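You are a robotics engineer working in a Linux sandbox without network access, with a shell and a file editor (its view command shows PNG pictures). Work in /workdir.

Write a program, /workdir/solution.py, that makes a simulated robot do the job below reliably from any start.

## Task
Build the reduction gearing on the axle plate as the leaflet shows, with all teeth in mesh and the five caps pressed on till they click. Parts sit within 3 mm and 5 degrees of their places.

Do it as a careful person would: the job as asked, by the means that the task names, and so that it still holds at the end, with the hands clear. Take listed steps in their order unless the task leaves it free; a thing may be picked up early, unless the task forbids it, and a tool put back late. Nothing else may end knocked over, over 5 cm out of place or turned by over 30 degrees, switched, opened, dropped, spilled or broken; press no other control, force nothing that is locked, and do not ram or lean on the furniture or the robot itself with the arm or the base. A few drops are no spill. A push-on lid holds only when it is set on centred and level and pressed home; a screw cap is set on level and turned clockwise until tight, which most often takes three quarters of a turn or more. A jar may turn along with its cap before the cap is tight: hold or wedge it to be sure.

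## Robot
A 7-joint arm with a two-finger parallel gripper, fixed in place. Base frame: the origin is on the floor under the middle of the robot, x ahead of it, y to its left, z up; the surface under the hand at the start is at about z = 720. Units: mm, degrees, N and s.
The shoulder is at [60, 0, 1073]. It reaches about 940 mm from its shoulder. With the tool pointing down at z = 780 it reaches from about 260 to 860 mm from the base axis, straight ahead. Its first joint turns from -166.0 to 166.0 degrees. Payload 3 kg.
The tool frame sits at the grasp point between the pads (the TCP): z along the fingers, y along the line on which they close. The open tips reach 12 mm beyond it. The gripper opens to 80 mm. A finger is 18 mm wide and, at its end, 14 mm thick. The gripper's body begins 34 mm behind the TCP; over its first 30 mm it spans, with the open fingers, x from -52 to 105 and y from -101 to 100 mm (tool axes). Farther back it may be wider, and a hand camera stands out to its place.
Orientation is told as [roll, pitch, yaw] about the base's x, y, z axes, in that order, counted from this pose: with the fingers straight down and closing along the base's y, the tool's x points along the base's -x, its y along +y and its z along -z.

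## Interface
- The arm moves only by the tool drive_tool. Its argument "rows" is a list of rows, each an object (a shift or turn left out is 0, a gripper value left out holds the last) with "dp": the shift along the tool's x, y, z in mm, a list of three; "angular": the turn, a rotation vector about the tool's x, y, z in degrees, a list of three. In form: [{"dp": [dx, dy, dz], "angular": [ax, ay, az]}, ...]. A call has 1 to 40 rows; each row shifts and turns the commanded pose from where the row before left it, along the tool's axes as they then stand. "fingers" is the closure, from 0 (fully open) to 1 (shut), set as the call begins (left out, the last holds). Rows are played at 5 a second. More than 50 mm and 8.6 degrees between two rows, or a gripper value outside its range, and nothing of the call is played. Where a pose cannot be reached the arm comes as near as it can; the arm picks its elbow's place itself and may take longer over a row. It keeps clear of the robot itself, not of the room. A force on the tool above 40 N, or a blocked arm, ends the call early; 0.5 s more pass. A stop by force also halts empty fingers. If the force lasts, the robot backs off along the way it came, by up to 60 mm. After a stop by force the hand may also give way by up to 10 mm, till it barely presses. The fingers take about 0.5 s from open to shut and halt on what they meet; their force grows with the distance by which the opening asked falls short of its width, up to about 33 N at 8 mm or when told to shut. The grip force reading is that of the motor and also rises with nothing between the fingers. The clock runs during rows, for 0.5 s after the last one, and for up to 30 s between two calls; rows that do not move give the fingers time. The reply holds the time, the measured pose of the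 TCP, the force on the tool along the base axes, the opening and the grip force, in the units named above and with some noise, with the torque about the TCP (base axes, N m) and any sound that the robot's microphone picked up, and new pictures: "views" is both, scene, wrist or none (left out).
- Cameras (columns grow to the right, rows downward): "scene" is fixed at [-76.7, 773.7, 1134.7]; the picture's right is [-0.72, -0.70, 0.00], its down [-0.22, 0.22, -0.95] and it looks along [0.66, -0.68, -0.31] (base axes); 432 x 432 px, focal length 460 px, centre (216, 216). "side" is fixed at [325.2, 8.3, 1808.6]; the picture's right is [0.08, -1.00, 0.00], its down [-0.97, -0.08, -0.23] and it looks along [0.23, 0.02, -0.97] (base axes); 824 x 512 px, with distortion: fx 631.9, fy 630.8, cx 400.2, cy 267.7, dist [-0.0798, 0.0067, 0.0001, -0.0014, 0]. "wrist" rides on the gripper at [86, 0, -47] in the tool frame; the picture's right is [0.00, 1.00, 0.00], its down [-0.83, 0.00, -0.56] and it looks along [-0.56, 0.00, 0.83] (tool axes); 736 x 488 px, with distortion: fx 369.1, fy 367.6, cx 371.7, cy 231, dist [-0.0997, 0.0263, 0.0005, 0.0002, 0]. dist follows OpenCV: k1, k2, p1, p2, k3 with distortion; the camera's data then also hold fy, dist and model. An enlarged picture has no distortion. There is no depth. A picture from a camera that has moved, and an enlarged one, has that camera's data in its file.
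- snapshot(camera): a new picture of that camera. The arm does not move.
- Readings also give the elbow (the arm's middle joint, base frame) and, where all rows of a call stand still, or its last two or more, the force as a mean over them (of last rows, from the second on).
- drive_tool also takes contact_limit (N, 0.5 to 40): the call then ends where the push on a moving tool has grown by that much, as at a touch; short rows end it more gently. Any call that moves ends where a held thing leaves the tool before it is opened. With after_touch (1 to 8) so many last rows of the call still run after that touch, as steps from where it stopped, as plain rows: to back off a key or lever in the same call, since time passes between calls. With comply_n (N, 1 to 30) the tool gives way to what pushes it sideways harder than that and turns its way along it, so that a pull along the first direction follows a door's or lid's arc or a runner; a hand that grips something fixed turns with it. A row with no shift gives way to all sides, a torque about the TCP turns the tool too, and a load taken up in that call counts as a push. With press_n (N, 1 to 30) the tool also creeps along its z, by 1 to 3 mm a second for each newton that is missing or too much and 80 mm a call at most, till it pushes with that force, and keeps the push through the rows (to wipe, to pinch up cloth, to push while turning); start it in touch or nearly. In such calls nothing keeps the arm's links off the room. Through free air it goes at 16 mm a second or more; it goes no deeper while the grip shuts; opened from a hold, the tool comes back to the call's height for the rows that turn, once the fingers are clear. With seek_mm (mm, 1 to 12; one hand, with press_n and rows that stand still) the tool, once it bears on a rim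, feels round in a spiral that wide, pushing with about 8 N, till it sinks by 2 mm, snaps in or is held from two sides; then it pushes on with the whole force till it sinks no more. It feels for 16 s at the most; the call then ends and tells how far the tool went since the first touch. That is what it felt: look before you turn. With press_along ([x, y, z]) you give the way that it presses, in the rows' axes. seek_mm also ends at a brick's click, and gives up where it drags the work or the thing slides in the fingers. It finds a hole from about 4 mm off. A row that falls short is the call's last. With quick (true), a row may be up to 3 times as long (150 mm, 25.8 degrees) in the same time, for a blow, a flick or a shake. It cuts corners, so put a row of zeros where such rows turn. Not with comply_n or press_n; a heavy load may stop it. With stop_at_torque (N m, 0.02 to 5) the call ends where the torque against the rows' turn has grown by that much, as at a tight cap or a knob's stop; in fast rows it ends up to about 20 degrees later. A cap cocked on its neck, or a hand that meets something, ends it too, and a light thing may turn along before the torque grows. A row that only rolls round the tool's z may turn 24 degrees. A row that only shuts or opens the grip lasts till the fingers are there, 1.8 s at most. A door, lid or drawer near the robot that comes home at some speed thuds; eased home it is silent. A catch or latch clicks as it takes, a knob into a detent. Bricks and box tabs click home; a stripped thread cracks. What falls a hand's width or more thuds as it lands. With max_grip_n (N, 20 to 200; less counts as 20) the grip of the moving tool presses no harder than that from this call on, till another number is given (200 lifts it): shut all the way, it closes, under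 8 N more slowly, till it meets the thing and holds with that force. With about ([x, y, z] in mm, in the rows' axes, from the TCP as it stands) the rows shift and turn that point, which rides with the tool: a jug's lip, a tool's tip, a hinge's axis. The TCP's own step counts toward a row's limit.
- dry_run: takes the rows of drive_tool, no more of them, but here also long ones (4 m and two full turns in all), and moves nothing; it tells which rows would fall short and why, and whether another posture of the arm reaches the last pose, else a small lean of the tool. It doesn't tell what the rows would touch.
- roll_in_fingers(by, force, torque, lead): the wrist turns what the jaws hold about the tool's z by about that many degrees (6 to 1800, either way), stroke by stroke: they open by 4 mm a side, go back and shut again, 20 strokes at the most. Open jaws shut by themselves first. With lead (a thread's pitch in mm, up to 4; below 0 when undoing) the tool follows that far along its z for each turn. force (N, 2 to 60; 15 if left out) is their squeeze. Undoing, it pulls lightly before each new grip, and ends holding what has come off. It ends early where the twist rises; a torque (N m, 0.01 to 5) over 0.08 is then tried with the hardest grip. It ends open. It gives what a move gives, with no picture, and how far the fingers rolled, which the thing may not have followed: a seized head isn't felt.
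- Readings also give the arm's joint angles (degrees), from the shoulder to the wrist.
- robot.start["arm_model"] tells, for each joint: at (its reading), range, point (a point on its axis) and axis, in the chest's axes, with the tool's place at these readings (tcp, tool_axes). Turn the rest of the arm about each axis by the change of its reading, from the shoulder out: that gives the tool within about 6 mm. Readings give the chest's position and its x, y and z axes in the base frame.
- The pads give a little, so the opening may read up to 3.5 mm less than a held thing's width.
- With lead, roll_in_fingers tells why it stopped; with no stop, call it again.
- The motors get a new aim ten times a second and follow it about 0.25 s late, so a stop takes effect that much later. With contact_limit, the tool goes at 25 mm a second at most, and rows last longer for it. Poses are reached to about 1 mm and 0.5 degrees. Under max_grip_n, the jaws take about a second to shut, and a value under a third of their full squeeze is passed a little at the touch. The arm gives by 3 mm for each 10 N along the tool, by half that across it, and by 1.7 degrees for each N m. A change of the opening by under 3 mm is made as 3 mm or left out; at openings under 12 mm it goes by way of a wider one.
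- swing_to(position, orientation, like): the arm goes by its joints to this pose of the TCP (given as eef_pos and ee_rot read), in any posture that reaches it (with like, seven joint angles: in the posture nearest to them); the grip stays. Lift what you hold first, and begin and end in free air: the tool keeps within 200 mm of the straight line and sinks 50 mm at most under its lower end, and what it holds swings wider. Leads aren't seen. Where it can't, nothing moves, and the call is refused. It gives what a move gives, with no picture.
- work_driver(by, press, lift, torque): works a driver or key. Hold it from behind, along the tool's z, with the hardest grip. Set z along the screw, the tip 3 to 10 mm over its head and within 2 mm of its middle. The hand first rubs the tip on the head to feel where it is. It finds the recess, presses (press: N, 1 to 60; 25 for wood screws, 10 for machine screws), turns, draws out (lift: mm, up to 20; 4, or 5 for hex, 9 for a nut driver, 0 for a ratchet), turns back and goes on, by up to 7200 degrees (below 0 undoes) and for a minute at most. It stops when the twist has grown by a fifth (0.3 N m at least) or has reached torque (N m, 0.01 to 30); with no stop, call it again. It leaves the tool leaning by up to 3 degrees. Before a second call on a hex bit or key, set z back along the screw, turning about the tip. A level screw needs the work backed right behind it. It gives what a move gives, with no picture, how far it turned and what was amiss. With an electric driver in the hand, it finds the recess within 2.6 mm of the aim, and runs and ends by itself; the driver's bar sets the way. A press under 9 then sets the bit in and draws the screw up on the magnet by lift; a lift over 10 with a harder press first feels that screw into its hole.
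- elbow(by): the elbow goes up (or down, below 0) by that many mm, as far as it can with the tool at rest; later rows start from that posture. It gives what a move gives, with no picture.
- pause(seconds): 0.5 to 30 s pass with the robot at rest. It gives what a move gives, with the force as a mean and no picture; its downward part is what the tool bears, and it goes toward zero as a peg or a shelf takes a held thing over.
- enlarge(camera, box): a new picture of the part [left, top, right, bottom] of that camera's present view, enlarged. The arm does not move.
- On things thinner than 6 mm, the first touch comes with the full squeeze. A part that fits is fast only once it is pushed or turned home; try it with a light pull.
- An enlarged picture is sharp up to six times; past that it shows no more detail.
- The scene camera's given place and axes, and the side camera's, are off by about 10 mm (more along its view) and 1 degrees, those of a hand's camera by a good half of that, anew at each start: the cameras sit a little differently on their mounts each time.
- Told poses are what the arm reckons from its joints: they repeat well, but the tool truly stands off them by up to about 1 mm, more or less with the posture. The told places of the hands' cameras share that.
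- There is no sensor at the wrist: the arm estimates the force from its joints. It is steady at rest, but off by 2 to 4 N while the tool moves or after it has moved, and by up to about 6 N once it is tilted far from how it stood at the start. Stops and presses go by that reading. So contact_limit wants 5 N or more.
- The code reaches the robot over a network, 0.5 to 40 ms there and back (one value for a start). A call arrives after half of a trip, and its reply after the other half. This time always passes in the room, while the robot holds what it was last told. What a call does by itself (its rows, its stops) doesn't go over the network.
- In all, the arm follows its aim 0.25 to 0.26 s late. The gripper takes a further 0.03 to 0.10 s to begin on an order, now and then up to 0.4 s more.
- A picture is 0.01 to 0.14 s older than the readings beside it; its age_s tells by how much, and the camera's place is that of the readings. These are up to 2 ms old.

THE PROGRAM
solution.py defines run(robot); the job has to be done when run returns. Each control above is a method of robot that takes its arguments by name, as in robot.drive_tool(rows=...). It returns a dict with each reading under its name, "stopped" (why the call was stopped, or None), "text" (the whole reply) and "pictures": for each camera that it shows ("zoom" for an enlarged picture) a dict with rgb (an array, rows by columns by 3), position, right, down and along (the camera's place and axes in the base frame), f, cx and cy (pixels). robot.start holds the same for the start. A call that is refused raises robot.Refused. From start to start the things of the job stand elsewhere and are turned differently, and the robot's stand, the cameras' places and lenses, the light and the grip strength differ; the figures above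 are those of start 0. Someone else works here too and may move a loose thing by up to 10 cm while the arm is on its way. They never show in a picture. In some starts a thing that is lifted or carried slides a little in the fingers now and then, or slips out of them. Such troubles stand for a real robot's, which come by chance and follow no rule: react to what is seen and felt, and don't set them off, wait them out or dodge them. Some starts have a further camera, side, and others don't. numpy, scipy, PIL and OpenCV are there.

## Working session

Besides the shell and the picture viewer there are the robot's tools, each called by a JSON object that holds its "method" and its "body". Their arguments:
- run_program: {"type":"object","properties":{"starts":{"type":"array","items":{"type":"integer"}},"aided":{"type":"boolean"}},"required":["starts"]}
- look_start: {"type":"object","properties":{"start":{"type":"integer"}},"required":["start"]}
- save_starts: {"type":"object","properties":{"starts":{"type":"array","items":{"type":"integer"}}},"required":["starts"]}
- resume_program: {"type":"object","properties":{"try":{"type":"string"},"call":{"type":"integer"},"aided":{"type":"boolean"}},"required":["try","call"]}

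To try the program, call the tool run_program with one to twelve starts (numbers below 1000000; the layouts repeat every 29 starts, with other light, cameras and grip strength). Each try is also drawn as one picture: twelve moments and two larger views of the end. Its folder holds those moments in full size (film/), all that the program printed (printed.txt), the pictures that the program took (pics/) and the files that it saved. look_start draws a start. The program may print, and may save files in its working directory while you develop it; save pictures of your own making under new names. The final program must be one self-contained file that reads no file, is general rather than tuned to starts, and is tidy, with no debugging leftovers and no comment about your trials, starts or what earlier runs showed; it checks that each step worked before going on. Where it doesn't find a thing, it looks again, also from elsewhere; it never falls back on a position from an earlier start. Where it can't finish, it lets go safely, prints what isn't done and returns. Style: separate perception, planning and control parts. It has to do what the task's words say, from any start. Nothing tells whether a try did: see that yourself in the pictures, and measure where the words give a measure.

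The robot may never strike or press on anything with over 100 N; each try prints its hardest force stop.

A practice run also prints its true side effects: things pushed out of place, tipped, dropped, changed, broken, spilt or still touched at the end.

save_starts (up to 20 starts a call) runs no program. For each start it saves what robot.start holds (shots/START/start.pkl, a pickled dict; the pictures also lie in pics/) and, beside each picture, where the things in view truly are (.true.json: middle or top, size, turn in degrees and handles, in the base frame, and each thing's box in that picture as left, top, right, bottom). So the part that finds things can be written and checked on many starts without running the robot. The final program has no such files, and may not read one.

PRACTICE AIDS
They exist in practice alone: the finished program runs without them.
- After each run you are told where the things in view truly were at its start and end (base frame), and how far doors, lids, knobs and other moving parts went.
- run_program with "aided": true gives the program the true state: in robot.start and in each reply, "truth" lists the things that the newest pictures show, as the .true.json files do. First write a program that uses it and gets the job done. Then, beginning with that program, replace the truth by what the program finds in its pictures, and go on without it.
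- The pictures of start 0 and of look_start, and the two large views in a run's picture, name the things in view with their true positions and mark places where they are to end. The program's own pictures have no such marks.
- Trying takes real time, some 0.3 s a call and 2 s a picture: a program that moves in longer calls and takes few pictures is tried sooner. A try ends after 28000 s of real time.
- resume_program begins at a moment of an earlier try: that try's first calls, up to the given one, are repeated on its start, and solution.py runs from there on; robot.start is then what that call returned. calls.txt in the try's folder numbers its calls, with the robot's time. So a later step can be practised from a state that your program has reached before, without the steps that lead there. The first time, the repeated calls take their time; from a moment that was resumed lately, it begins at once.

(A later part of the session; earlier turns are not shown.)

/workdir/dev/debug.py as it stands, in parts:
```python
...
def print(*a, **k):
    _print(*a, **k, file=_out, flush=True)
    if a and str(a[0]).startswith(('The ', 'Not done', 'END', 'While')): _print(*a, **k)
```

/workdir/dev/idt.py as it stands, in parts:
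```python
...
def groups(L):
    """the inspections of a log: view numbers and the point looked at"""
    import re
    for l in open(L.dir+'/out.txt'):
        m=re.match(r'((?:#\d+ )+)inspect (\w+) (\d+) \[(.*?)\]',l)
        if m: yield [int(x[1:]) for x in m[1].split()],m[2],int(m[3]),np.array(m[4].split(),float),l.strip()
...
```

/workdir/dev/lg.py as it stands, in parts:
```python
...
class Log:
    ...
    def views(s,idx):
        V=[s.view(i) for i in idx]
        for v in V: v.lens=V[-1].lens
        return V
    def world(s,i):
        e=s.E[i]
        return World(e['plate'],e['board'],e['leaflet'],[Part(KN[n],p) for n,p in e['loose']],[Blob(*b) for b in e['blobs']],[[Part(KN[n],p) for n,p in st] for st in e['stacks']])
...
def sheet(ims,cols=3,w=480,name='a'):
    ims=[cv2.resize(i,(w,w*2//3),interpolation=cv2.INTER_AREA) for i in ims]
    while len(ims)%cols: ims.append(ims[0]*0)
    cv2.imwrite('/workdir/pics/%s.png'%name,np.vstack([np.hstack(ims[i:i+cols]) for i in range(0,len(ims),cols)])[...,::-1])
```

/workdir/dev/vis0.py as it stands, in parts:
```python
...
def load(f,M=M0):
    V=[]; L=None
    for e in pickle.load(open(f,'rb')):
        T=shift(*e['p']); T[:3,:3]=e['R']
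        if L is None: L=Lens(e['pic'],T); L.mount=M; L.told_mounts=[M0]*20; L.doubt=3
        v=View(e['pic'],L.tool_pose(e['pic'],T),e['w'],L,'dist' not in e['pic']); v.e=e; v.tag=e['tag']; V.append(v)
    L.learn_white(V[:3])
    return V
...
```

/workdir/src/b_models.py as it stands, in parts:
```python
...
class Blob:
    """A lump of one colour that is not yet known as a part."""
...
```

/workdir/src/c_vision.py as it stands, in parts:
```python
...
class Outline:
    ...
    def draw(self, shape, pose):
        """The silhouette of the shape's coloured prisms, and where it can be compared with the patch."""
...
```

```bash
cd /workdir && cat src/e_planning.py src/f_control.py
```

```text
from d_finding import *  # BUILD


# ======================================================================================
# Planning
# ======================================================================================

CLEAR_Z = TABLE_Z + 92.0
CARRYING_GAP, WRIST_ROOM = 12.0, 72.0
FREE_FALL = 2.5  # how far over its seat a part may be let go for the fingers' sake


def attitude(heading, lean=0.0):
    """The tool pointing down with its camera looking along the heading, then leant towards that heading."""
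    return turn(z=heading) @ turn(y=-lean) @ TOOL_DOWN


def raised(pose, height):
    return shift(z=height) @ pose


class Kinematics:
    """The arm's joints, as the robot describes them."""

    STRAIGHTEST_ELBOW = 31.0

    def __init__(self, start):
        model = start["arm_model"]
        chest, tool = shift(*start["chest position"]), shift(*model["tcp"])
        chest[:3, :3], tool[:3, :3] = np.transpose(start["chest axes"]), np.transpose(model["tool_axes"])
        self.at, self.tool = np.array(model["at"]), mean_pose([chest @ tool])
        self.points, self.axes = apply(chest, model["point"]), np.array(model["axis"]) @ chest[:3, :3].T
        self.shoulder = self.points[1]
        self.low, self.high = (np.array(model["range"]) + (8, -8)).T
        self.low[3] = self.STRAIGHTEST_ELBOW

    def forward(self, angles):
        """The tool's pose, and a point on each joint's axis and that axis."""
        motion, points, axes = np.eye(4), [], []
        for point, axis, change in zip(self.points, self.axes, angles - self.at):
            points.append(apply(motion, point))
            axes.append(motion[:3, :3] @ axis)
            motion = motion @ shift(*point) @ turn(*axis * change) @ shift(*-point)
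        return motion @ self.tool, np.array(points), np.array(axes)

    def wrist(self, angles):
        """Points along the middle of the wrist and of the forearm's end."""
        joints = self.forward(angles)[1]
        return np.linspace(joints[5], joints[3], 9)[:4]

    def azimuth(self, point):
        return bearing(point - self.shoulder)

    def may_reach(self, tool):
        """A quick test of the distance from the shoulder to the wrist."""
        x, y, z = apply(inverse(tool), self.shoulder)
        return np.hypot(np.hypot(x, y) - 88, z + 207) < 718.3

    def posture(self, tool):
        """Joint angles, with the elbow up, that give this pose; None if there are none."""
        if not self.may_reach(tool):
            return None
        azimuth = self.azimuth(place_of(tool))
        roll = wrap(azimuth - yaw_of(tool) + 45) - 45
        angles = np.array([azimuth, 30, 0, 110, 0, 40, roll])
        freedom = np.array([1, 1, 0.15, 1, 1, 1, 1])
        for _ in range(60):
            pose, points, axes = self.forward(angles)
            twist = cv2.Rodrigues(tool[:3, :3] @ pose[:3, :3].T)[0].ravel()
            error = np.r_[place_of(tool) - place_of(pose), 200 * twist]
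            if np.linalg.norm(error) < 0.5:
                return angles
            slopes = np.hstack([np.cross(axes, place_of(pose) - points), 200 * axes]).T * freedom
            step = np.degrees(freedom * (slopes.T @ np.linalg.solve(slopes @ slopes.T + 20 * np.eye(6), error)))
            angles = (angles + step / max(1.0, np.abs(step).max() / 15)).clip(self.low, self.high)
        return None


@dataclass(eq=False)
class Grasp:
    """A way to hold a part: its pose in the tool's frame, and whether it can go on its axle so."""
    kind: Kind
    waist: Waist
    grip: np.ndarray
    opening: float
    direct: bool

    @property
    def points(self):
        return apply(self.grip, self.kind.shape.surface)

    @property
    def box(self):
        return np.array([[self.points.min(axis=0), self.points.max(axis=0)]])


def way_out(tool):
    """The direction nearest to up in which open fingers slide off what lies between them."""
    direction = UP - tool[:3, 1] * tool[2, 1]
    return direction / np.linalg.norm(direction)


def along_way_out(tool, height):
    return shift(*way_out(tool) * height / way_out(tool)[2]) @ tool


def hand_boxes(openings, margin):
    fingers = [grown(finger_boxes(opening), (margin, margin, min(margin, 1.0))) for opening in openings]
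    return np.vstack(fingers + [grown(HAND_BOXES, margin + 1.5)])


def pad_contact(waist, grip):
    """The length over which a waist lies well within the pads."""
    heights = np.arange(waist.low + 0.25, waist.high, 0.5)
    x, _, z = apply(grip @ waist.frame, np.outer(heights, UP)).T
    depth = np.minimum.reduce([PAD_HALF_WIDTH - np.abs(x), PAD_TIP - z, z - PAD_BACK])
    return float((depth / 3).clip(0, 1).sum() / 2)


def meshing_spin(place, teeth, mate, mate_teeth):
    """A spin at which teeth at this place fall into the gaps of the mate, whose pose is given."""
    towards = bearing(place - place_of(mate))
    return towards + 180 - (180 - (towards - yaw_of(mate)) * mate_teeth) / teeth


def best_release(grasp):
    """The lean at which a held part is best let go on the table: its cost, the lean and the tool's height."""
    leans = np.arange(-88, 60, 2.0)
    down = np.c_[np.sin(np.radians(leans)), 0 * leans, np.cos(np.radians(leans))]
    part = (grasp.points @ down.T).max(axis=0)
    hand = (box_corners(hand_boxes([grasp.opening], 1.0)).reshape(-1, 3) @ down.T).max(axis=0)
    drop, rise = (hand - part).clip(0), -down @ grasp.grip[:3, 2]
    tilt = np.degrees(np.arccos((np.abs(rise) if grasp.kind.reversible else rise).clip(-1, 1)))
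    shape = grasp.kind.shape
    unsteady = tilt / np.degrees(np.arctan2(shape.prisms[0].radius, shape.centre_of_mass[2]))
    on_its_side = 40 + np.abs(tilt - 90) / 3
    cost = np.where(unsteady < 0.93, 14 * unsteady ** 2, on_its_side) + drop * (0.3 + 0.08 * drop) + 0.01 * np.abs(leans)
    best = np.argmin(cost)
    return cost[best], leans[best], max(part[best], hand[best])


class Planner:
    """Chooses poses and ways for the hand that the arm reaches and that keep it clear of things."""

    def __init__(self, kinematics, world, lens):
        self.kinematics, self.world, self.lens = kinematics, world, lens

    def obstacles_near(self, point, without=None):
        points = self.world.obstacles(without)
        distances = np.linalg.norm(points[:, :2] - point[:2], axis=1)
        return np.vstack([points[distances < 65], thinned(points[(distances >= 65) & (distances < 330)], 5.0)])

    def lift_over_floor(self, tool, boxes):
        corners = apply(tool, box_corners(boxes).reshape(-1, 3))
        return float((self.world.floor(corners, 1.0) - corners[:, 2]).max())

    @staticmethod
    def lift_over_points(tool, boxes, points, way=UP):
        """How far the hand has to be drawn this way from this pose to be free from there on."""
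        return float(leaving_distance(boxes, apply(inverse(tool), points), -way @ tool[:3, :3]).max(initial=-np.inf))

    def lift_over_all(self, tool, boxes, points):
        return max(self.lift_over_floor(tool, boxes), self.lift_over_points(tool, boxes, points))

    def lift_for_travel(self, tool, held=None):
        """How far this pose lies under the height at which hand and part pass over everything."""
        corners = box_corners(hand_boxes([FULL_OPENING], 0)).reshape(-1, 3)
        corners = apply(tool, corners if held is None else np.vstack([corners, held.points]))
        return float((np.maximum(self.world.floor(corners, 14.0), CLEAR_Z) - corners[:, 2]).max())

    def above(self, tool, held=None):
        return raised(tool, max(0.0, self.lift_for_travel(tool, held)))

    def drawn_out(self, tool, held=None):
        """The pose at travelling height that the hand gets to by its way out."""
        return along_way_out(tool, max(0.0, self.lift_for_travel(tool, held)))

    def posture(self, tool, obstacles):
        """The arm's posture at this pose if its wrist and forearm are clear there, else None."""
        angles = self.kinematics.posture(tool)
        if angles is None:
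            return None
        for centre in self.kinematics.wrist(angles):
            gap = np.linalg.norm(obstacles - centre, axis=1).min(initial=np.inf)
            if min(gap, centre[2] - self.world.floor(centre, 50)) < WRIST_ROOM:
                return None
        return angles

    def high_route(self, start, goal, postures, held):
        """Poses from start to goal along the joints' own way, raised where that dips or nears the leaflet."""
        way = np.linspace(*postures, int(np.abs(postures[1] - postures[0]).max() / 6) + 2)
        poses = [start, *(self.kinematics.forward(angles)[0] for angles in way[1:-1]), goal]
        lifts = ndimage.maximum_filter1d([max(0.0, self.lift_for_travel(pose, held)) for pose in poses], 3)
        return [raised(pose, lift) for pose, lift in zip(poses, lifts)] + [goal]

    def low_route(self, start, goal, postures, held):
        """Poses from over start to over goal that keep a held part just clear of all, so that it can't fall far."""
        way = np.linspace(*postures, int(np.abs(postures[1] - postures[0]) @ (11, 6, 4, 4, 2, 2, 2) / 8) + 2)
        poses = [start, *(self.kinematics.forward(angles)[0] for angles in way[1:-1]), goal]
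        hand = grown(np.vstack([hand_boxes([held.waist.width], 0), held.box]), CARRYING_GAP)
        obstacles, heights = thinned(self.world.obstacles(), 4.0), []
        for pose, angles in zip(poses, way):
            wrist = grown(self.kinematics.wrist(angles)[:, None], WRIST_ROOM)
            heights.append(pose[2, 3] + max(self.lift_over_all(pose, hand, obstacles),
                                            self.lift_over_all(np.eye(4), wrist, obstacles)))
        steps = np.arange(len(poses))
        heights = (heights - 10.0 * np.abs(steps - steps[:, None])).max(axis=1)
        route = [raised(pose, height - pose[2, 3]) for pose, height in zip(poses, heights)]
        return [along_way_out(start, heights[0] - start[2, 3]), *route[1:]]

    def survey_poses(self, offset):
        """Poses high over the table from which every place in reach shows at least twice."""
        poses = []
        for ring, (radius, lean) in enumerate(((340, -20), (500, -14), (600, 10))):
            azimuths = np.array([-42, -14, 14, 42]) + offset
            for azimuth in azimuths[::-1] if ring % 2 == 0 else azimuths:
                poses.append(shift(*self.kinematics.shoulder[:2], TABLE_Z + 310) @ turn(z=azimuth)
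                             @ shift(radius) @ attitude(-0.4 * azimuth, lean))
        return poses

    def look_pose(self, point, heading, lean, distance=180.0, aside=0.0):
        """The nearest pose at travelling height from which the camera looks at the point like this, or None."""
        for further in range(0, 140, 10):
            sight = apply(self.lens.mount, (aside, 0, distance + further))
            tool = shift(*point) @ attitude(heading, lean) @ shift(*-sight)
            if self.lift_for_travel(tool) <= 0 and self.kinematics.may_reach(tool):
                return tool
        return None

    def calibration_poses(self, point):
        azimuth, obstacles = self.kinematics.azimuth(point), self.obstacles_near(point)
        stands = ((-90, 0, 200, 0), (0, 0, 200, -110), (0, 0, 200, 110), (0, 18, 230, 0), (0, -15, 320, 0),
                  (90, 0, 200, 0), (180, 0, 200, -90), (180, 0, 200, 90), (180, -30, 200, 0))
        poses = [self.look_pose(point, azimuth + heading, *rest) for heading, *rest in stands]
        return [pose for pose in poses if pose is not None and self.posture(pose, obstacles) is not None]

    def next_look(self, thing, earlier):
        """A pose from which the thing shows free of others, and from another side than in the earlier views."""
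        point = thing.middle
        azimuth, obstacles = self.kinematics.azimuth(point), self.obstacles_near(point, thing)
        radius = np.percentile(np.linalg.norm(thing.points - point, axis=1), 95) + 5
        options = []
        for heading, lean in product(range(-100, 200, 20), (-20, 0, 16, 28)):
            tool = self.look_pose(point, azimuth + heading, lean)
            if tool is not None:
                sight = (tool @ self.lens.mount)[:3, 2]
                crowd = (np.linalg.norm(np.cross(obstacles - point, sight), axis=1) < radius).sum()
                sameness = sum(max(0.0, sight @ view.camera[:3, 2] - 0.72) for view in earlier)
                options.append((np.log1p(crowd) + 25 * sameness + 0.02 * abs(lean) + 0.004 * abs(heading), tool))
        options.sort(key=lambda option: option[0])
        return next((tool for _, tool in options if self.posture(tool, obstacles) is not None), None)

    def spins(self, kind, axle):
        """The spins in the plate's frame with which a part may go on its axle."""
        place = AXLE_TIPS[axle]
        if not kind.teeth:
            return np.arange(0, 360, 10.0)
        if kind is CRANK:
            wheel = self.world.stacks[axle + 1][-1]
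            return [wrap(meshing_spin(place, kind.teeth, wheel.pose, wheel.kind.teeth), 360 / kind.teeth)]
        driver = self.world.seat(CRANK, 0) if axle == 1 else self.world.stacks[axle - 1][-1].pose
        return meshing_spin(place, kind.teeth, driver, PINION_TEETH) + np.arange(kind.teeth) * 360 / kind.teeth

    def mounting(self, grasp, axle):
        """The held part's home in the plate's frame, spun so that the hand has room and a view; or None."""
        tip = apply(self.world.plate, AXLE_TIPS[axle])
        obstacles, openings = self.obstacles_near(tip), (grasp.waist.width, grasp.waist.width + 9)
        beside = obstacles[np.linalg.norm(obstacles[:, :2] - tip[:2], axis=1) > 4]
        options = []
        for spin in self.spins(grasp.kind, axle):
            home = self.world.seat(grasp.kind, axle) @ turn(z=spin)
            tool = self.over_tip(self.world.plate @ home @ inverse(grasp.grip), axle)
            margin = next((margin for margin in (5, 3, 1.2)
                           if self.lift_over_points(tool, hand_boxes(openings, margin), beside) < FREE_FALL), None)
            if margin is not None:
                sight = place_of(raised(tool, 25) @ self.lens.mount) - tip
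                in_sight = np.linalg.norm(np.cross(beside - tip, sight), axis=1) < 7 * np.linalg.norm(sight)
                hidden = (in_sight & (beside[:, 2] > tip[2])).sum()
                askew = abs(wrap(yaw_of(tool) - yaw_of(self.world.plate), 180))
                twisted = abs(wrap(yaw_of(tool) - self.kinematics.azimuth(tip) - 45))
                options.append((8 / margin + 0.4 * np.log1p(hidden) + askew / 40 + (twisted / 130) ** 6, home, tool))
        options.sort(key=lambda option: option[0])
        return next((home for _, home, tool in options if self.workable(tool, obstacles, grasp)), None)

    def over_tip(self, tool, axle):
        """The pose, raised if the hand's body would meet the axle's tip."""
        lowest = apply(self.world.plate, AXLE_TIPS[axle])[2] + HAND_BOXES[0, 1, 2] + 3.5
        return raised(tool, max(0.0, lowest - tool[2, 3]))

    def lowest_on_axle(self, tool, held, axle):
        """The pose, raised if the hand itself would meet the axle's tip, the plate or a mounted part."""
        tool, boxes = self.over_tip(tool, axle), hand_boxes([held.waist.width], 1.0)
        lift = max(self.lift_over_floor(tool, boxes) + FIRST_SEAT + 0.5 - PLATE_SIZE[2],
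                   self.lift_over_points(tool, boxes, self.obstacles_near(place_of(tool))))
        return raised(tool, np.clip(lift, 0, FREE_FALL + 1))

    def workable(self, tool, obstacles, held):
        return all(self.posture(pose, obstacles) is not None for pose in (tool, self.above(tool, held)))

    @staticmethod
    def hand_attitudes(part, direct):
        """The ways to set the hand about a waist of the part, each with the least that it costs."""
        ways = []
        for waist in part.kind.waists[:1] if direct else part.kind.waists:
            middle = waist.frame @ shift(z=max(waist.high - 8, (waist.low + waist.high) / 2))
            for direction, pitch in product(waist.directions, [0] if direct else range(-180, 180, 4)):
                tool = part.pose @ middle @ attitude(direction - 90, pitch) @ shift(z=-(PAD_BACK + PAD_TIP) / 2)
                lean, roll = 180 - tilt_of(tool), np.degrees(np.arcsin(abs(tool[2, 1]) * 0.9999))
                if lean < 56 and roll < 32:
                    ways.append((0.04 * lean + 0.12 * roll, waist, tool))
        return sorted(ways, key=lambda way: way[0])

    def grasps_along(self, part, waist, centred, direct, obstacles):
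        """The grasps, with their costs, that this attitude of the hand allows as deep as it can go."""
        out = way_out(centred)
        for offset in [0] if direct else range(-12, 13, 3):
            start = shift(*np.cross(out, centred[:3, 1]) * offset) @ centred
            if not self.kinematics.may_reach(raised(start, 10)):
                continue
            closed = hand_boxes([waist.width + 2.5], 0.6)
            own = self.lift_over_points(start, closed, part.points, out) + 1.0 if part.kind.teeth else 0.0
            for gap, margin, tightness in ((9, 4, 0), (6, 2.5, 1), (3.5, 1.2, 3)):
                openings = (waist.width, waist.width + 2 * gap)
                floor = (self.lift_over_floor(start, hand_boxes(openings, 1.0)) + 0.8) / out[2]
                lift = max(0.0, own, floor, self.lift_over_points(start, hand_boxes(openings, margin), obstacles, out))
                grasp = Grasp(part.kind, waist, inverse(shift(*out * lift) @ start) @ part.pose, openings[1], direct)
                contact = pad_contact(waist, grasp.grip)
                if contact > (4.5 if direct else 2.5):
                    yield tightness + 40 / contact + 0.03 * abs(offset), grasp
                if lift <= max(0.0, own, floor):
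                    break

    def grasp(self, part, axle, failed=()):
        """The best grasp that mounts the part or, failing that, lets it be set down in a better way; or None.

        Without an axle it is only to be set down. Attitudes of the hand near the failed ones count as worse.
        """
        obstacles = self.obstacles_near(part.middle, part)
        azimuth = self.kinematics.azimuth(part.middle)
        for direct in (False,) if axle is None else (True, False):
            best, least = None, np.inf
            for base, waist, centred in self.hand_attitudes(part, direct):
                if base + 3 > least:
                    break
                base += 0.3 * (wrap(yaw_of(centred) - azimuth - 20) / 100) ** 2
                base += 3 * sum(np.trace(centred[:3, :3].T @ other[:3, :3]) > 2.8 for other in failed)
                if base + 3 > least:
                    continue
                for cost, grasp in self.grasps_along(part, waist, centred, direct, obstacles):
                    cost += base + (0 if direct else best_release(grasp)[0])
                    if (cost < least and self.workable(part.pose @ inverse(grasp.grip), obstacles, grasp)
                            and not (direct and part.kind is CRANK and self.mounting(grasp, axle) is None)):
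                        best, least = grasp, cost
            if best is not None:
                print("  grasp", direct, round(least, 1), best.opening, best.grip[:3, 3].round(1), round(180 - tilt_of(best.grip)), round(pad_contact(best.waist, best.grip), 1))  # DEBUG
                return best
        return None

    def neighbours(self, parts):
        """The other loose parts that stand near enough to these to be in the hand's way, nearest first."""
        distances = {other: min(flat_distance(other.middle, part.middle) for part in parts)
                     for other in self.world.loose if other not in parts}
        return sorted((other for other in distances if distances[other] < 125), key=distances.get)

    def setting_down(self, grasp, origin):
        """The tool's pose at which to let the held part go on a free spot of the table, or None."""
        _, lean, height = best_release(grasp)
        taken = KDTree(self.world.obstacles()[:, :2])
        spots = [self.kinematics.shoulder * (1, 1, 0) + apply(turn(z=azimuth), (radius, 0, TABLE_Z))
                 for radius, azimuth in product(range(380, 700, 25), range(-30, 48, 3))]
        spots = [spot for spot in spots if self.world.floor(spot, 45) == TABLE_Z]
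        spots.sort(key=lambda spot: flat_distance(spot, origin) / 10 + abs(flat_distance(spot, self.kinematics.shoulder) - 540) / 8
                   - min(taken.query(spot[:2])[0], 110))
        boxes = hand_boxes([grasp.opening], 8)
        for spot in spots[:40]:
            obstacles = self.obstacles_near(spot)
            for heading in (0, 30, -30, 60, -60, 90, -90, 120, 150, 180):
                tool = shift(*spot + UP * height) @ attitude(self.kinematics.azimuth(spot) + heading, lean)
                if self.lift_over_points(tool, boxes, obstacles) < 0 and self.workable(tool, obstacles, grasp):
                    return tool
        return None
from e_planning import *  # BUILD


# ======================================================================================
# Control
# ======================================================================================


class Setback(Exception):
    """A step didn't go as planned; it may be tried again after a new look."""


class Arm:
    """Moves the hand, keeps track of the commanded pose and of what is held, and takes pictures."""

    TOUCH_N = 6.0

    def __init__(self, robot):
        self.robot, self.held, self.sounds = robot, None, []
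        self.note(robot.start)
        self.aim = self.tool.copy()
        self.whole_picture = robot.snapshot(camera="wrist")["pictures"]["wrist"]
        self.lens = Lens(self.whole_picture, self.tool)

    def note(self, reply):
        self.tool = shift(*reply["eef_pos"])
        self.tool[:3, :3] = Rotation.from_euler("xyz", reply["ee_rot"], degrees=True).as_matrix() @ TOOL_DOWN[:3, :3]
        self.force, self.opening = np.array(reply["wrist_force"]), reply["grip_width"]
        self.angles = np.array(reply["joint angles"])
        if "heard" in reply:
            self.sounds.append(str(reply["heard"]))
        if self.held is not None and self.opening < self.held.waist.width - 4.5:
            name, self.held = self.held.kind.name, None
            raise Setback(f"the {name} is no longer between the fingers")

    def follow(self, poses, step=40.0, rest=0, **options):
        """Goes through the poses in straight lines and rests for some rows; tells whether it got there unstopped."""
        path = [self.aim]
        for goal in poses:
            start = path[-1]
            twist = Rotation.from_matrix(start[:3, :3].T @ goal[:3, :3]).as_rotvec(degrees=True)
            way = place_of(goal) - place_of(start)
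            count = int(np.ceil(max(np.linalg.norm(way) / step, np.linalg.norm(twist) / min(8.0, step)) - 1e-6))
            path += [shift(*way * k / count) @ start @ turn(*twist * k / count) for k in range(1, count + 1)]
        path += [path[-1]] * max(rest, len(path) == 1)
        for first in range(0, len(path) - 1, 40):
            stretch = path[first:first + 41]
            steps = [inverse(a) @ b for a, b in zip(stretch, stretch[1:])]
            reply = self.robot.drive_tool(rows=[
                {"dp": place_of(row).tolist(), "angular": Rotation.from_matrix(row[:3, :3]).as_rotvec(degrees=True).tolist()}
                for row in steps], **options)
            self.aim = self.reached(stretch, np.array(reply["eef_pos"])) if reply["stopped"] else stretch[-1]
            self.note(reply)
            if reply["stopped"]:
                return False
        return True

    @staticmethod
    def reached(path, place):
        """The pose on the path up to which the tool got."""
        fine = np.vstack([np.linspace(a, b, 40) for a, b in zip(path, path[1:])])
        return mean_pose([fine[np.argmin(np.linalg.norm(fine[:, :3, 3] - place, axis=1))]])

    def move(self, *poses, step=40.0, rest=0):
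        if not self.follow(poses, step, rest):
            raise Setback("the hand was stopped on its way")

    def feel_towards(self, pose, step=2.0):
        """Goes slowly towards the pose till something is touched; tells whether it got there."""
        for _ in range(3):
            before = place_of(self.tool)
            if self.follow([pose], step, rest=1, contact_limit=self.TOUCH_N):
                return True
            if np.linalg.norm(place_of(self.tool) - before) < 0.6:
                break
        return False

    def swing(self, pose, angles):
        """Takes this pose in this posture, which also sets the commanded pose anew."""
        orientation = Rotation.from_matrix((pose @ TOOL_DOWN)[:3, :3]).as_euler("xyz", degrees=True)
        try:
            reply = self.robot.swing_to(position=place_of(pose).tolist(), orientation=orientation.tolist(), like=angles.tolist())
        except self.robot.Refused as refusal:
            self.aim = self.tool.copy()
            raise Setback(f"the arm can't take a pose: {refusal}") from refusal
        self.aim = pose
        self.note(reply)
        if reply["stopped"]:
            self.aim = self.tool.copy()
            raise Setback("the arm was stopped in a swing")

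    def work_fingers(self, closure, rest):
        """Sets the closure, once more if a stop halts the fingers."""
        for _ in range(3):
            if self.follow([], rest=rest, fingers=float(closure)):
                break

    def open_to(self, opening):
        self.held = None
        self.work_fingers(np.clip(1 - opening / FULL_OPENING, 0, 1), 2)

    def shut(self):
        self.work_fingers(1, 3)

    def realign(self):
        """Takes the measured pose as the commanded one, so that the errors of many rows don't add up."""
        print("  realign", (place_of(self.tool) - place_of(self.aim)).round(1), Rotation.from_matrix(self.tool[:3, :3] @ self.aim[:3, :3].T).as_rotvec(degrees=True).round(1))  # DEBUG
        self.aim = self.tool.copy()

    def view_of(self, picture, enlarged):
        return View(picture, self.lens.tool_pose(picture, self.tool), self.opening, self.lens, enlarged)

    def snapshot(self):
        return self.view_of(self.robot.snapshot(camera="wrist")["pictures"]["wrist"], False)

    def zoom(self, point, height):
        """An enlarged picture that is so many mm high at this point."""
        whole = View(self.whole_picture, self.tool, self.opening, self.lens)
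        size = np.minimum(whole.size, whole.size * max(height * whole.scale_at(point) / whole.size[1], 1 / 6))
        corner = (whole.project(point) - size / 2).clip(0, whole.size - size)
        reply = self.robot.enlarge(camera="wrist", box=[int(round(edge)) for edge in (*corner, *corner + size)])
        return self.view_of(reply["pictures"]["zoom"], True)
```

```bash
cd /workdir && cat dev/debug.py dev/drop.py dev/lg.py dev/idt.py; cat build.py; ls runs/020_start29 runs/020_start30; tail -5 runs/020_start29/printed.txt; tail -20 runs/020_start29/out.txt; tail -5 runs/020_start29/calls.txt
```

```text
import pickle, sys, time, traceback
np.set_printoptions(suppress=True, linewidth=200, legacy='1.25')
_log = []; _B = []
_view_of, _note = Arm.view_of, Arm.note
def _vo(self, picture, enlarged):
    v = _view_of(self, picture, enlarged); w = _B[0].world
    pic = dict(picture); pic['rgb'] = cv2.imencode('.png', v.rgb)[1]
    _log.append(dict(tag=sys._getframe(2).f_code.co_name, pic=pic, tool=v.tool, w=self.opening, hand=v.hand, enlarged=enlarged, mount=self.lens.mount, white=self.lens.white,
        held=self.held and (self.held.kind.name, self.held.grip), plate=w.plate, board=w.board, leaflet=w.leaflet, loose=[(p.kind.name, p.pose) for p in w.loose],
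        stacks=[[(p.kind.name, p.pose) for p in s] for s in w.stacks], blobs=[(b.tint, b.points) for b in w.blobs], truth=_truth.get('t'), call=_truth.get('n')))
    if enlarged and _log[-1]['tag'] != 'calibrate': print('#%d' % (len(_log) - 1), end=' ')
    return v
def _n(self, reply):
    s = reply.get('stopped')
    if s and 'as much as was asked' not in s: print('  STOP', s[:110], reply['eef_pos'], reply['wrist_force'])
    if 'heard' in reply: print('  HEARD', reply['heard'], reply['eef_pos'], reply['time_s'])
    return _note(self, reply)
Arm.view_of, Arm.note = _vo, _n
def _main(b): b.build()
_truth = {}
class _R:
    def __init__(self, r): self.r = r; self.start = r.start; self.Refused = r.Refused
    def __getattr__(self, n):
        f = getattr(self.r, n)
        def g(**k):
            rep = f(**k)
            if n in ('enlarge', 'snapshot'): _truth['t'] = rep.get('truth')
            _truth['n'] = _truth.get('n', 0) + 1
            return rep
        return g
def run(robot):
    robot = _R(robot)
    t0 = time.time(); _B.append(Builder(robot))
    try: _main(_B[0])
    except Exception: traceback.print_exc(file=sys.stdout)
    finally:
        st = {k: v for k, v in robot.start.items() if k != 'pictures'}
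        pickle.dump(dict(views=_log, start=st), open('log.pkl', 'wb'))
        sys.stdout.flush()
    print('END left', len(_B[0].steps), 'views', len(_log), 'real %.0f cpu %.0f' % (time.time() - t0, time.process_time()))
_print = print; _out = open('out.txt', 'w')
def print(*a, **k):
    _print(*a, **k, file=_out, flush=True)
    if a and str(a[0]).startswith(('The ', 'Not done', 'END', 'While')): _print(*a, **k)

_rng = np.random.default_rng(int(time.time() * 1000) % 100000); _dropped = set()
_carry = Scout.carry
def _c(self, goal):
    arm, b = self.arm, _B[0]
    n = len(b.steps)
    if sys._getframe(1).f_code.co_name == 'thread' and n not in _dropped:
        _dropped.add(n)
        if _rng.random() < (0.22 if n > 10 else 0.35):
            route = self.planner.low_route(arm.aim, goal, self.postures(goal), arm.held)
            high = [i for i, p in enumerate(route) if apply(p, arm.held.points)[:, 2].min() > 750]
            arm.move(*route[:_rng.choice(high) + 1], step=14)
            print('DROP', arm.held.kind.name, apply(inverse(self.world.plate), place_of(arm.tool)).round())
            w = arm.held.waist.width; arm.held = None
            arm.follow([arm.aim @ turn(*_rng.normal(size=2) * 2.5, 0) @ shift(*_rng.normal(size=2) * 3, -3)], step=1.5, fingers=1 - (w + 5) / 80)
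            raise Setback('dropped for a test')
    return _carry(self, goal)
Scout.carry = _c
import sys,pickle,time,os,glob; sys.path.insert(0,'/workdir/src')
from g_job import *
np.set_printoptions(suppress=True, linewidth=200, legacy='1.25')
KN={k.name:k for k in KINDS}
class Log:
    def __init__(s,run):
        s.dir=glob.glob('/workdir/runs/*%s'%run)[0]; d=pickle.load(open(s.dir+'/log.pkl','rb')); s.E=d['views']; s.start=d['start']
    def view(s,i):
        e=s.E[i]; pic=dict(e['pic']); pic['rgb']=cv2.imdecode(pic['rgb'],1)
        lens=Lens(pic,e['tool']); lens.mount=e['mount']; lens.white=e['white']; lens.calibrated=not np.allclose(e['mount'],s.E[0]['mount']); lens.doubt=2.0 if lens.calibrated else 12.
        v=View(pic,e['tool'],e['w'],lens,e['enlarged']); v.e=e; return v
    def views(s,idx):
        V=[s.view(i) for i in idx]
        for v in V: v.lens=V[-1].lens
        return V
    def world(s,i):
        e=s.E[i]
        return World(e['plate'],e['board'],e['leaflet'],[Part(KN[n],p) for n,p in e['loose']],[Blob(*b) for b in e['blobs']],[[Part(KN[n],p) for n,p in st] for st in e['stacks']])
def draw(v,items,gain=1.0):
    im=(255*(v.rgb/255.)**(1/gain)).astype(np.uint8).copy()
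    for (shape,pose),c in zip(items,[(0,255,0),(255,0,255),(0,255,255),(255,255,0)]*9):
        seen=inverse(v.camera)@pose; ed=visible_edges(v,shape,seen)
        for p in v.pixels(apply(seen,ed[:,:3])): cv2.circle(im,(int(p[0]*16),int(p[1]*16)),18,c,-1,cv2.LINE_AA,4)
    return im
def sheet(ims,cols=3,w=480,name='a'):
    ims=[cv2.resize(i,(w,w*2//3),interpolation=cv2.INTER_AREA) for i in ims]
    while len(ims)%cols: ims.append(ims[0]*0)
    cv2.imwrite('/workdir/pics/%s.png'%name,np.vstack([np.hstack(ims[i:i+cols]) for i in range(0,len(ims),cols)])[...,::-1])
import sys; sys.path.insert(0,'/workdir/dev')
from lg import *
def groups(L):
    """the inspections of a log: view numbers and the point looked at"""
    import re
    for l in open(L.dir+'/out.txt'):
        m=re.match(r'((?:#\d+ )+)inspect (\w+) (\d+) \[(.*?)\]',l)
        if m: yield [int(x[1:]) for x in m[1].split()],m[2],int(m[3]),np.array(m[4].split(),float),l.strip()
def redo(L,idx,tint,n,mid,kinds=None):
    V=L.views(idx); w=L.world(idx[0])
    b=[b for b in w.blobs if len(b.points)==n and b.tint==tint]; b=b[0] if b else Blob(tint,mid[None])
    T=[t for t in V[0].e['truth'] if t['name'] in KN and KN[t['name']].tint==tint and np.linalg.norm(t['centre']-mid)<35]
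    if not T: return None
    t=min(T,key=lambda t:np.linalg.norm(t['centre']-mid)); t0=time.time()
    p,s=identify(V,b,kinds or [KN[t['name']]],w)
    print(idx,t['name'],t['centre'],t['tilt'],'->',p.middle.round(1),round(tilt_of(p.pose)),round(s,2),'%.0fs'%(time.time()-t0)); return V,p,s,w,b
if __name__=='__main__':
    L=Log(sys.argv[1]); ims=[]
    for idx,tint,n,mid,l in groups(L):
        if str(idx[0]) in sys.argv[2:]:
            r=redo(L,idx,tint,n,mid)
            if r: ims+=[draw(v,[(r[1].kind.shape,r[1].pose)],1.5) for v in r[0]]
    sheet(ims[:9],3,500)
import sys,glob
final='final' in sys.argv
out=''
for f in sorted(glob.glob('/workdir/src/?_*.py')):
    for l in open(f):
        if l.rstrip().endswith('# BUILD') or (final and l.rstrip().endswith('# DEBUG')): continue
        out+=l
if not final:
    out+=open('/workdir/dev/debug.py').read()
    for extra in sys.argv[1:]: out+=open(extra).read()
open('/workdir/solution.py','w').write(out); compile(out,'solution.py','exec'); print(len(out.split('\n')),'lines')
runs/020_start29:
calls.txt
film
film.png
out.txt
pics
printed.txt
solution.py

runs/020_start30:
calls.txt
film
film.png
log.pkl
out.txt
pics
printed.txt
solution.py
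The short spacer for axle 2: dropped for a test; looking again.
The medium spacer for axle 3: dropped for a test; looking again.
#78 #79 #80 plate [516.8  13.9 719.9] -191.67 0.55
#81 #82 inspect yellow 193 [542. 110. 731.] 2 ('short spacer', array([542.8, 109.9, 724.9]), 719.9, 0) 1.81
  grasp True 7.2 28 [ 0.   0.  13.8] 0 6.7
#83   pregrasp [0.29 0.31 0.  ] -0.0 1.76
  grip 14.0 [ 0.18  0.34 -0.2 ]
  realign [-0.1  0.3 -0.5] [-0.3 -0.3 -0.1]
#84   held [ 0.24  0.26 -0.51] [ 0.1 -0.1 -0. ] 0.98 14.0
#85   plate [-0.12 -0.66 -0.12] 719.8 -191.73 0.74
  realign [-0.1 -0.9  0.3] [ 0.3  0.2 -0.1]
  down [ 0.1 -0.  -0.5] 0.1 4.0 [-1.2  0.7  0.4] 14.0
#86   plate [ 0.07  0.14 -0.04] 719.8 -191.67 0.74
  seated [0.01 0.07 0.19] 0.0 0.81
STEP medium spacer 2
  grasp True 2.9 34 [ 0.   0.  13.8] 0 14.6
#87   pregrasp [0.37 0.16 0.  ] -0.0 1.94
  grip 14.8 [ 0.17  0.25 -0.3 ]
DROP medium spacer [ 41. -66.  49.]
The medium spacer for axle 3: dropped for a test; looking again.
STEP medium spacer 2
#100 #101 #102 plate [516.9  13.9 720. ] -191.7 0.58
454 745.7 s enlarge
455 746.5 s drive_tool
456 753.8 s drive_tool
457 755.0 s swing_to
458 755.1 s enlarge
```

```bash
cd /workdir && ls runs/020_start29/pics | wc -l; ls runs/020_start29/pics | tail -8; ls -la runs/020_start29 runs/020_start30 runs/020_start32 runs/020_start40; for s in 30 33 35 37 39 42; do tail -1 runs/020_start$s/out.txt; done
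```

```text
214
496_wrist.json
496_wrist.png
500_zoom.json
500_zoom.png
504_zoom.json
504_zoom.png
508_zoom.json
508_zoom.png
runs/020_start29:
total 1360
drwxr-xr-x  4 agent agent    4096 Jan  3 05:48 .
drwxr-xr-x 59 agent agent    4096 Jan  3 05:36 ..
-rw-r--r--  1 agent agent    9864 Jan  1  1970 calls.txt
drwxr-xr-x  2 agent agent    4096 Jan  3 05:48 film
-rw-r--r--  1 agent agent 1239580 Jan  1  1970 film.png
-rw-r--r--  1 agent agent    4021 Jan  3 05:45 out.txt
drwxr-xr-x  2 agent agent   12288 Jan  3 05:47 pics
-rw-r--r--  1 agent agent     129 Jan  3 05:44 printed.txt
-rw-r--r--  1 agent agent  104617 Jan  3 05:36 solution.py

runs/020_start30:
total 472260
drwxr-xr-x  4 agent agent      4096 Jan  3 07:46 .
drwxr-xr-x 59 agent agent      4096 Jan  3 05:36 ..
-rw-r--r--  1 agent agent     89656 Jan  1  1970 calls.txt
drwxr-xr-x  2 agent agent      4096 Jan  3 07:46 film
-rw-r--r--  1 agent agent   1173115 Jan  1  1970 film.png
-rw-r--r--  1 agent agent 482052368 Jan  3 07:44 log.pkl
-rw-r--r--  1 agent agent     67524 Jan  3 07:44 out.txt
drwxr-xr-x  2 agent agent     69632 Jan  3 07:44 pics
-rw-r--r--  1 agent agent      1438 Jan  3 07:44 printed.txt
-rw-r--r--  1 agent agent    104617 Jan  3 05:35 solution.py

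runs/020_start32:
total 208
drwxr-xr-x  4 agent agent   4096 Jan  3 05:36 .
drwxr-xr-x 59 agent agent   4096 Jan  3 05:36 ..
drwxr-xr-x  2 agent agent  61440 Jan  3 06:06 .link
-rw-r--r--  1 agent agent   6390 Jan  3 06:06 out.txt
drwxr-xr-x  2 agent agent  20480 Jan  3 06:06 pics
-rw-r--r--  1 agent agent    557 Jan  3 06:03 printed.txt
-rw-r--r--  1 agent agent 104617 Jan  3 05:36 solution.py

runs/020_start40:
total 216
drwxr-xr-x  4 agent agent   4096 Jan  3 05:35 .
drwxr-xr-x 59 agent agent   4096 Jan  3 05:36 ..
drwxr-xr-x  2 agent agent  65536 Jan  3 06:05 .link
-rw-r--r--  1 agent agent  10285 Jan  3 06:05 out.txt
drwxr-xr-x  2 agent agent  20480 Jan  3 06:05 pics
-rw-r--r--  1 agent agent    476 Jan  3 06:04 printed.txt
-rw-r--r--  1 agent agent 104617 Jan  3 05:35 solution.py
END left 1 views 1036 real 7742 cpu 419
END left 1 views 627 real 5501 cpu 730
END left 4 views 739 real 5803 cpu 361
END left 2 views 1067 real 8043 cpu 499
END left 0 views 300 real 3296 cpu 293
END left 2 views 1345 real 11367 cpu 1010
```

```bash
cd /workdir && grep -n "DROP axle" runs/020_start30/out.txt; awk '/DROP axle/{f=1} f' runs/020_start30/out.txt | cut -c1-170 | head -90
```

```text
181:DROP axle cap [ 49. -59.  77.]
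DROP axle cap [ 49. -59.  77.]
The axle cap for axle 4: dropped for a test; looking again.
STEP axle cap 3
#138 #139 #140 plate [680.2 207.1 720.3] -6.08 0.62
#141 #142 inspect black 230 [761.  55. 731.] 2 ('axle cap', array([762.4,  55.3, 727.7]), 721.9, 0) 1.76
  grasp True 4.6 33 [ 0.   0.  13.8] 0 8.7
#143   pregrasp [ 0.31 -0.    0.  ] -0.0 1.94
  grip 14.1 [ 0.19  0.09 -0.5 ]
  realign [ 0.   0.6 -0.6] [-0.2 -0.3 -0.3]
#144   held [ 0.05  0.13 -0.52] [-0.  0. -0.] 0.78 14.1
#145   plate [-0.16  0.01  0.23] 720.5 -6.1 0.83
  realign [ 1.  -0.3  0.1] [0.2 0.  0.2]
  down [0.4 0.3 2.2] 1.4 4.0 [-0.1 -1.   2.6] 14.1
#146   plate [ 0.1   0.14 -0.3 ] 720.2 -6.21 0.75
  seated [0.02 0.05 1.33] 0.0 0.79
  HEARD snap [722.9, 210.1, 801.8] 1235.6
  press 1.6 0.6 [-3.8 -1.  18.9] 1 4
STEP axle cap 4
  grasp True 4.6 33 [ 0.   0.  13.8] 0 8.7
#147   pregrasp [1.82 0.77 0.  ] -0.0 1.62
  grip 14.4 [-0.16 -0.18 -0.6 ]
  realign [ 0.2 -0.6 -0.2] [0.2 0.2 0.2]
#148   held [ 0.23  0.   -1.06] [-0.   0.1 -0. ] 0.7 14.4
#149   plate [ 0.05 -0.06 -0.06] 720.1 -6.29 0.78
  realign [-0.2  0.1  0.1] [-0.2 -0.1 -0.2]
  down [ 0.2  0.3 10. ] 9.9 4.0 [ 0.9 -1.2  0.1] 14.4
#150   held [ 0.24  0.05 -0.11] [ 0.   0.1 -0. ] 0.73 14.4
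#151   held [ 0.19 -0.01 -0.09] [-0.   0.1  0. ] 0.75 14.4
#152   plate [ 0.17 -0.25  0.09] 720.2 -6.3 0.79
  realign [ 0.4 -0.1  0.1] [-0.2  0.1 -0.2]
  down [ 0.4  0.8 10. ] 10.1 4.0 [-1.8 -1.6 -1.9] 14.4
#153   held [ 0.14 -0.   -0.09] [-0.   0.1  0. ] 0.75 14.4
#154   held [ 0.06 -0.01 -0.03] [ 0.  0. -0.] 0.77 14.4
#155   plate [-0.17  0.21  0.05] 720.3 -6.29 0.79
  realign [0.1 0.3 0. ] [ 0.2 -0.2  0.3]
  down [ 0.2  0.2 10.1] 10.3 4.0 [-0.5 -0.1 -0.3] 14.4
#156   held [ 0.05  0.   -0.03] [-0.  0.  0.] 0.75 14.4
#157   held [ 0.02 -0.01 -0.02] [-0.  0.  0.] 0.79 14.4
#158   plate [-0.13 -0.03 -0.07] 720.2 -6.31 0.78
  realign [-0.4 -0.2 -0.3] [ 0.2 -0.  -0.2]
  down [0.4 0.6 9.8] 10.1 4.0 [ 0.6  1.  -0.1] 14.4
#159   held [ 0.04  0.02 -0.02] [ 0.  0. -0.] 0.78 14.4
#160   held [ 0.01 -0.02 -0.  ] [ 0.  0. -0.] 0.76 14.4
#161   plate [ 0.12 -0.01 -0.01] 720.2 -6.31 0.79
  realign [-0.4  0.2  0.1] [-0.3  0.1  0.1]
  down [0.8 0.4 9.9] 10.2 4.0 [ 0.8 -0.4 -1.3] 14.4
#162   held [ 0.02 -0.01 -0.01] [ 0.  0. -0.] 0.77 14.4
#163   held [-0.01  0.01 -0.  ] [ 0. -0. -0.] 0.77 14.4
#164   plate [ 0.18 -0.02  0.1 ] 720.3 -6.23 0.78
  realign [0.2 0.3 0.2] [ 0.  -0.3  0.1]
  down [ 1.2 -0.5  9.8] 10.2 4.0 [ 1.   0.1 -1.5] 14.4
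#165   held [ 0.02  0.   -0.01] [-0. -0.  0.] 0.77 14.4
#166   held [-0.02 -0.01 -0.  ] [-0.  0.  0.] 0.78 14.4
#167   plate [-0.11 -0.02  0.05] 720.3 -6.21 0.78
  realign [ 0.4 -0.7 -0.3] [0.  0.4 0.1]
  down [ 0.2  0.6 10. ] 10.3 4.0 [ 0.6  0.2 -0.5] 14.4
#168   held [ 0.01  0.01 -0.02] [-0.   0.1  0. ] 0.79 14.4
#169   held [0.01 0.01 0.  ] [ 0.   0.1 -0. ] 0.76 14.4
#170   plate [-0.05 -0.03 -0.11] 720.2 -6.28 0.79
  realign [-0.1  0.6  0.1] [ 0.1 -0.1  0.2]
  down [ 0.1 -0.7  9.9] 10.3 4.0 [ 0.   0.5 -2. ] 14.4
#171   held [ 0.01 -0.01  0.01] [ 0.  0. -0.] 0.78 14.4
#172   held [ 0.02 -0.01 -0.01] [ 0.   0.1 -0. ] 0.73 14.4
#173   plate [ 0.11 -0.09  0.04] 720.3 -6.28 0.79
  realign [-0.2 -0.  -0.6] [ 0.  -0.  -0.3]
  down [ 0.7 -0.5 10.1] 10.5 4.0 [-0.2  1.6 -1.3] 14.4
#174   held [ 0.01  0.01 -0.01] [-0.  0.  0.] 0.78 14.4
#175   held [-0.02  0.   -0.  ] [-0. -0.  0.] 0.76 14.4
#176   plate [ 0.03  0.06 -0.11] 720.2 -6.24 0.79
  realign [ 0.7 -0.4 -0.9] [ 0.1 -0.   0.1]
  down [-0.1  0.4 10. ] 10.4 4.0 [-0.6  0.2 -1.8] 14.4
#177   held [-0.01  0.01  0.  ] [ 0.  0. -0.] 0.76 14.4
#178   held [-0.   -0.01  0.01] [ 0.  0. -0.] 0.77 14.4
#179   plate [-0.1  -0.04 -0.04] 720.1 -6.28 0.77
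  realign [-0.2 -0.3  0.6] [0.1 0.  0.2]
  down [ 0.3  0.5 10.1] 10.6 4.0 [-0.9  1.  -1.9] 14.4
#180   held [ 0.01 -0.01 -0.  ] [-0.  0.  0.] 0.76 14.4
The axle cap for axle 5: it doesn't go down its axle; looking again.
STEP axle cap 4
  set down [614.  29. 733.] [ 0.5  0.  13. ] 1 1.2
#181   held [-0.02  0.03  0.01] [-0. -0.  0.] 0.76 14.4
   at [ 0.5 -0.3  0.1]
#182 #183 inspect black 267 [614.  29. 728.] 2 ('axle cap', array([612.8,  28.8, 727.7]), 721.9, 0) 1.8
#196 #197 #198 plate [680.3 207.  720.3] -6.09 0.63
  grasp True 4.6 33 [ 0.   0.  13.8] 0 8.7
#199   pregrasp [1.6 0.5 0. ] -0.0 1.65
  grip 13.7 [ 0.13 -0.16 -0.6 ]
  realign [-0.3  0.4 -0.7] [0.  0.1 0.2]
#200   held [ 0.23  0.01 -1.16] [-0.  0. -0.] 0.73 13.7
#201   plate [-0.08 -0.    0.07] 720.3 -6.24 0.79
```

```bash
cd /workdir && free -m; cat /sys/fs/cgroup/memory.max /sys/fs/cgroup/memory.peak /sys/fs/cgroup/memory.events 2>/dev/null; df -h /workdir | tail -1; du -sh runs; cat > dev/slim.py <<'E'
# keeps only the inspections of caps from big logs
import sys; sys.path.insert(0,'/workdir/dev')
from idt import *
out=[]
for run in sys.argv[1:]:
    L=Log(run); seen=[]
    for idx,tint,n,mid,l in groups(L):
        if tint!='black': continue
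        T=[t for t in (L.E[idx[0]]['truth'] or []) if t['name']=='axle cap' and np.linalg.norm(t['centre']-mid)<25]
        if not T: continue
        t=min(T,key=lambda t:np.linalg.norm(t['centre']-mid))
        key=(np.round(t['centre']).tolist(),t['tilt'])
        if seen.count(key)>=2: continue
        seen.append(key)
        out.append(dict(run=run,idx=idx,n=n,mid=mid,t=t,E={i:L.E[i] for i in idx},line=l))
        print(run,l,'|',t['centre'],t['tilt'])
    del L
pickle.dump(out,open('/workdir/dev/caps.pkl','wb'))
E
OMP_NUM_THREADS=1 python dev/slim.py 020_start30 020_start33 020_start35 020_start37 020_start39 020_start42 | cut -c1-190 | grep -v "\] 0$" | head -90
```

```text
               total        used        free      shared  buff/cache   available
Mem:            3984         329        3700          13         157        3655
Swap:              0           0           0
/dev/vda        252G   11G   71G  13% /
8.9G	runs
020_start30 #141 #142 inspect black 230 [761.  55. 731.] 2 ('axle cap', array([762.4,  55.3, 727.7]), 721.9, 0) 1.76 | [762.0, 55.0, 727.0] 180
020_start30 #234 #235 inspect black 267 [614.  29. 728.] 2 ('axle cap', array([612.6,  28.9, 727.7]), 721.9, 0) 1.79 | [612.0, 29.0, 727.0] 180
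020_start30 #442 #443 inspect black 267 [613.  29. 728.] 2 ('axle cap', array([612.4,  28.8, 727.6]), 721.8, 0) 1.77 | [612.0, 29.0, 727.0] 180
020_start30 #494 #495 inspect black 267 [614.  29. 728.] 2 ('axle cap', array([613. ,  28.7, 727.8]), 722.0, 0) 1.79 | [613.0, 29.0, 727.0] 180
020_start33 #288 #289 #290 inspect black 923 [623. 114. 751.] 3 ('axle cap', array([636.5, 134.6, 737.9]), 732.1, 1) 0.46 | [635.0, 118.0, 772.0] 58
020_start33 #420 #421 #422 inspect black 951 [623. 114. 751.] 3 ('axle cap', array([634.8, 118.1, 765.2]), 759.4, 3) 0.51 | [635.0, 118.0, 772.0] 58
020_start35 #199 #200 inspect black 166 [527.  28. 730.] 2 ('axle cap', array([527.2,  27.8, 727.5]), 721.7, 0) 1.79 | [527.0, 27.0, 727.0] 180
020_start35 #288 #289 inspect black 267 [583. -83. 728.] 2 ('axle cap', array([582. , -82.3, 727.6]), 721.8, 0) 1.78 | [582.0, -83.0, 727.0] 180
020_start35 #340 #341 inspect black 267 [583. -83. 728.] 2 ('axle cap', array([581.7, -82.3, 727.6]), 721.8, 0) 1.78 | [582.0, -83.0, 727.0] 180
020_start35 #392 #393 inspect black 267 [582. -83. 728.] 2 ('axle cap', array([581.4, -82.4, 727.9]), 722.1, 0) 1.79 | [581.0, -83.0, 727.0] 180
020_start35 #495 #496 inspect black 267 [582. -82. 727.] 2 ('axle cap', array([581.7, -82.1, 727.3]), 721.5, 0) 1.78 | [581.0, -82.0, 727.0] 180
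020_start35 #736 #737 inspect black 150 [640.  -9. 729.] 2 ('axle cap', array([640.4,  -9.6, 727.4]), 727.1, 87) 1.48 | [641.0, -10.0, 727.0] 87
020_start37 #248 #249 inspect black 189 [718.  31. 731.] 2 ('axle cap', array([721. ,  31.4, 727.9]), 722.1, 0) 1.78 | [721.0, 32.0, 727.0] 180
020_start37 #285 #286 inspect black 267 [ 571. -136.  729.] 2 ('axle cap', array([ 570.6, -136.3,  728.1]), 722.3, 0) 1.82 | [571.0, -136.0, 727.0] 180
020_start37 #493 #494 inspect black 267 [ 574. -137.  728.] 2 ('axle cap', array([ 572.9, -137.1,  728.3]), 722.5, 0) 1.81 | [573.0, -137.0, 727.0] 180
020_start37 #545 #546 inspect black 267 [ 571. -137.  728.] 2 ('axle cap', array([ 570.5, -136.7,  728.1]), 722.3, 0) 1.83 | [570.0, -136.0, 727.0] 180
020_start37 #664 #665 inspect black 170 [ 571. -136.  732.] 2 ('axle cap', array([ 573.3, -136.5,  728. ]), 722.2, 0) 1.82 | [573.0, -136.0, 727.0] 180
020_start37 #701 #702 inspect black 267 [ 571. -137.  728.] 2 ('axle cap', array([ 570.5, -136.4,  728.5]), 722.7, 0) 1.8 | [570.0, -136.0, 727.0] 180
020_start37 #909 #910 inspect black 267 [ 571. -136.  729.] 2 ('axle cap', array([ 570.7, -135.9,  728.3]), 722.5, 0) 1.84 | [570.0, -135.0, 727.0] 180
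020_start37 #1013 #1014 inspect black 267 [ 573. -137.  728.] 2 ('axle cap', array([ 572.1, -136.9,  728.2]), 722.4, 0) 1.81 | [572.0, -136.0, 727.0] 180
```

```bash
cd /workdir && dmesg 2>/dev/null | grep -i -E "oom|killed|segf" | tail; cat > dev/caps.py <<'E'
import sys; sys.path.insert(0,'/workdir/dev')
from idt import *
C=pickle.load(open('/workdir/dev/caps.pkl','rb'))
def case(c):
    L=Log.__new__(Log); L.E=c['E']; V=L.views(c['idx']); w=L.world(c['idx'][0])
    b=[b for b in w.blobs if len(b.points)==c['n'] and b.tint=='black']; b=b[0] if b else Blob('black',c['mid'][None])
    return V,w,b
E
cat > /tmp/t.py <<'E'
import sys; sys.path.insert(0,'/workdir/dev')
from caps import *
print(len(C))
ims=[]
for c in C:
    if (c['run'][-2:],c['idx'][0]) in (('30',141),('35',199),('37',248),('33',288),('33',420)):
        V,w,b=case(c); ims+=[draw(v,[],1.6) for v in V]
sheet(ims,4,400)
E
python /tmp/t.py
```

```text
61Traceback (most recent call last):
  File "/tmp/t.py", line 7, in <module>
    V,w,b=case(c); ims+=[draw(v,[],1.6) for v in V]
          ~~~~^^^
  File "/workdir/dev/caps.py", line 5, in case
    L=Log.__new__(Log); L.E=c['E']; V=L.views(c['idx']); w=L.world(c['idx'][0])
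                                      ~~~~~~~^^^^^^^^^^
  File "/workdir/dev/lg.py", line 13, in views
    V=[s.view(i) for i in idx]
       ~~~~~~^^^
  File "/workdir/dev/lg.py", line 10, in view
    lens=Lens(pic,e['tool']); lens.mount=e['mount']; lens.white=e['white']; lens.calibrated=not np.allclose(e['mount'],s.E[0]['mount']); lens.doubt=2.0 if lens.calibrated else 12.
                                                                                                                       ~~~^^^
KeyError: 0
```

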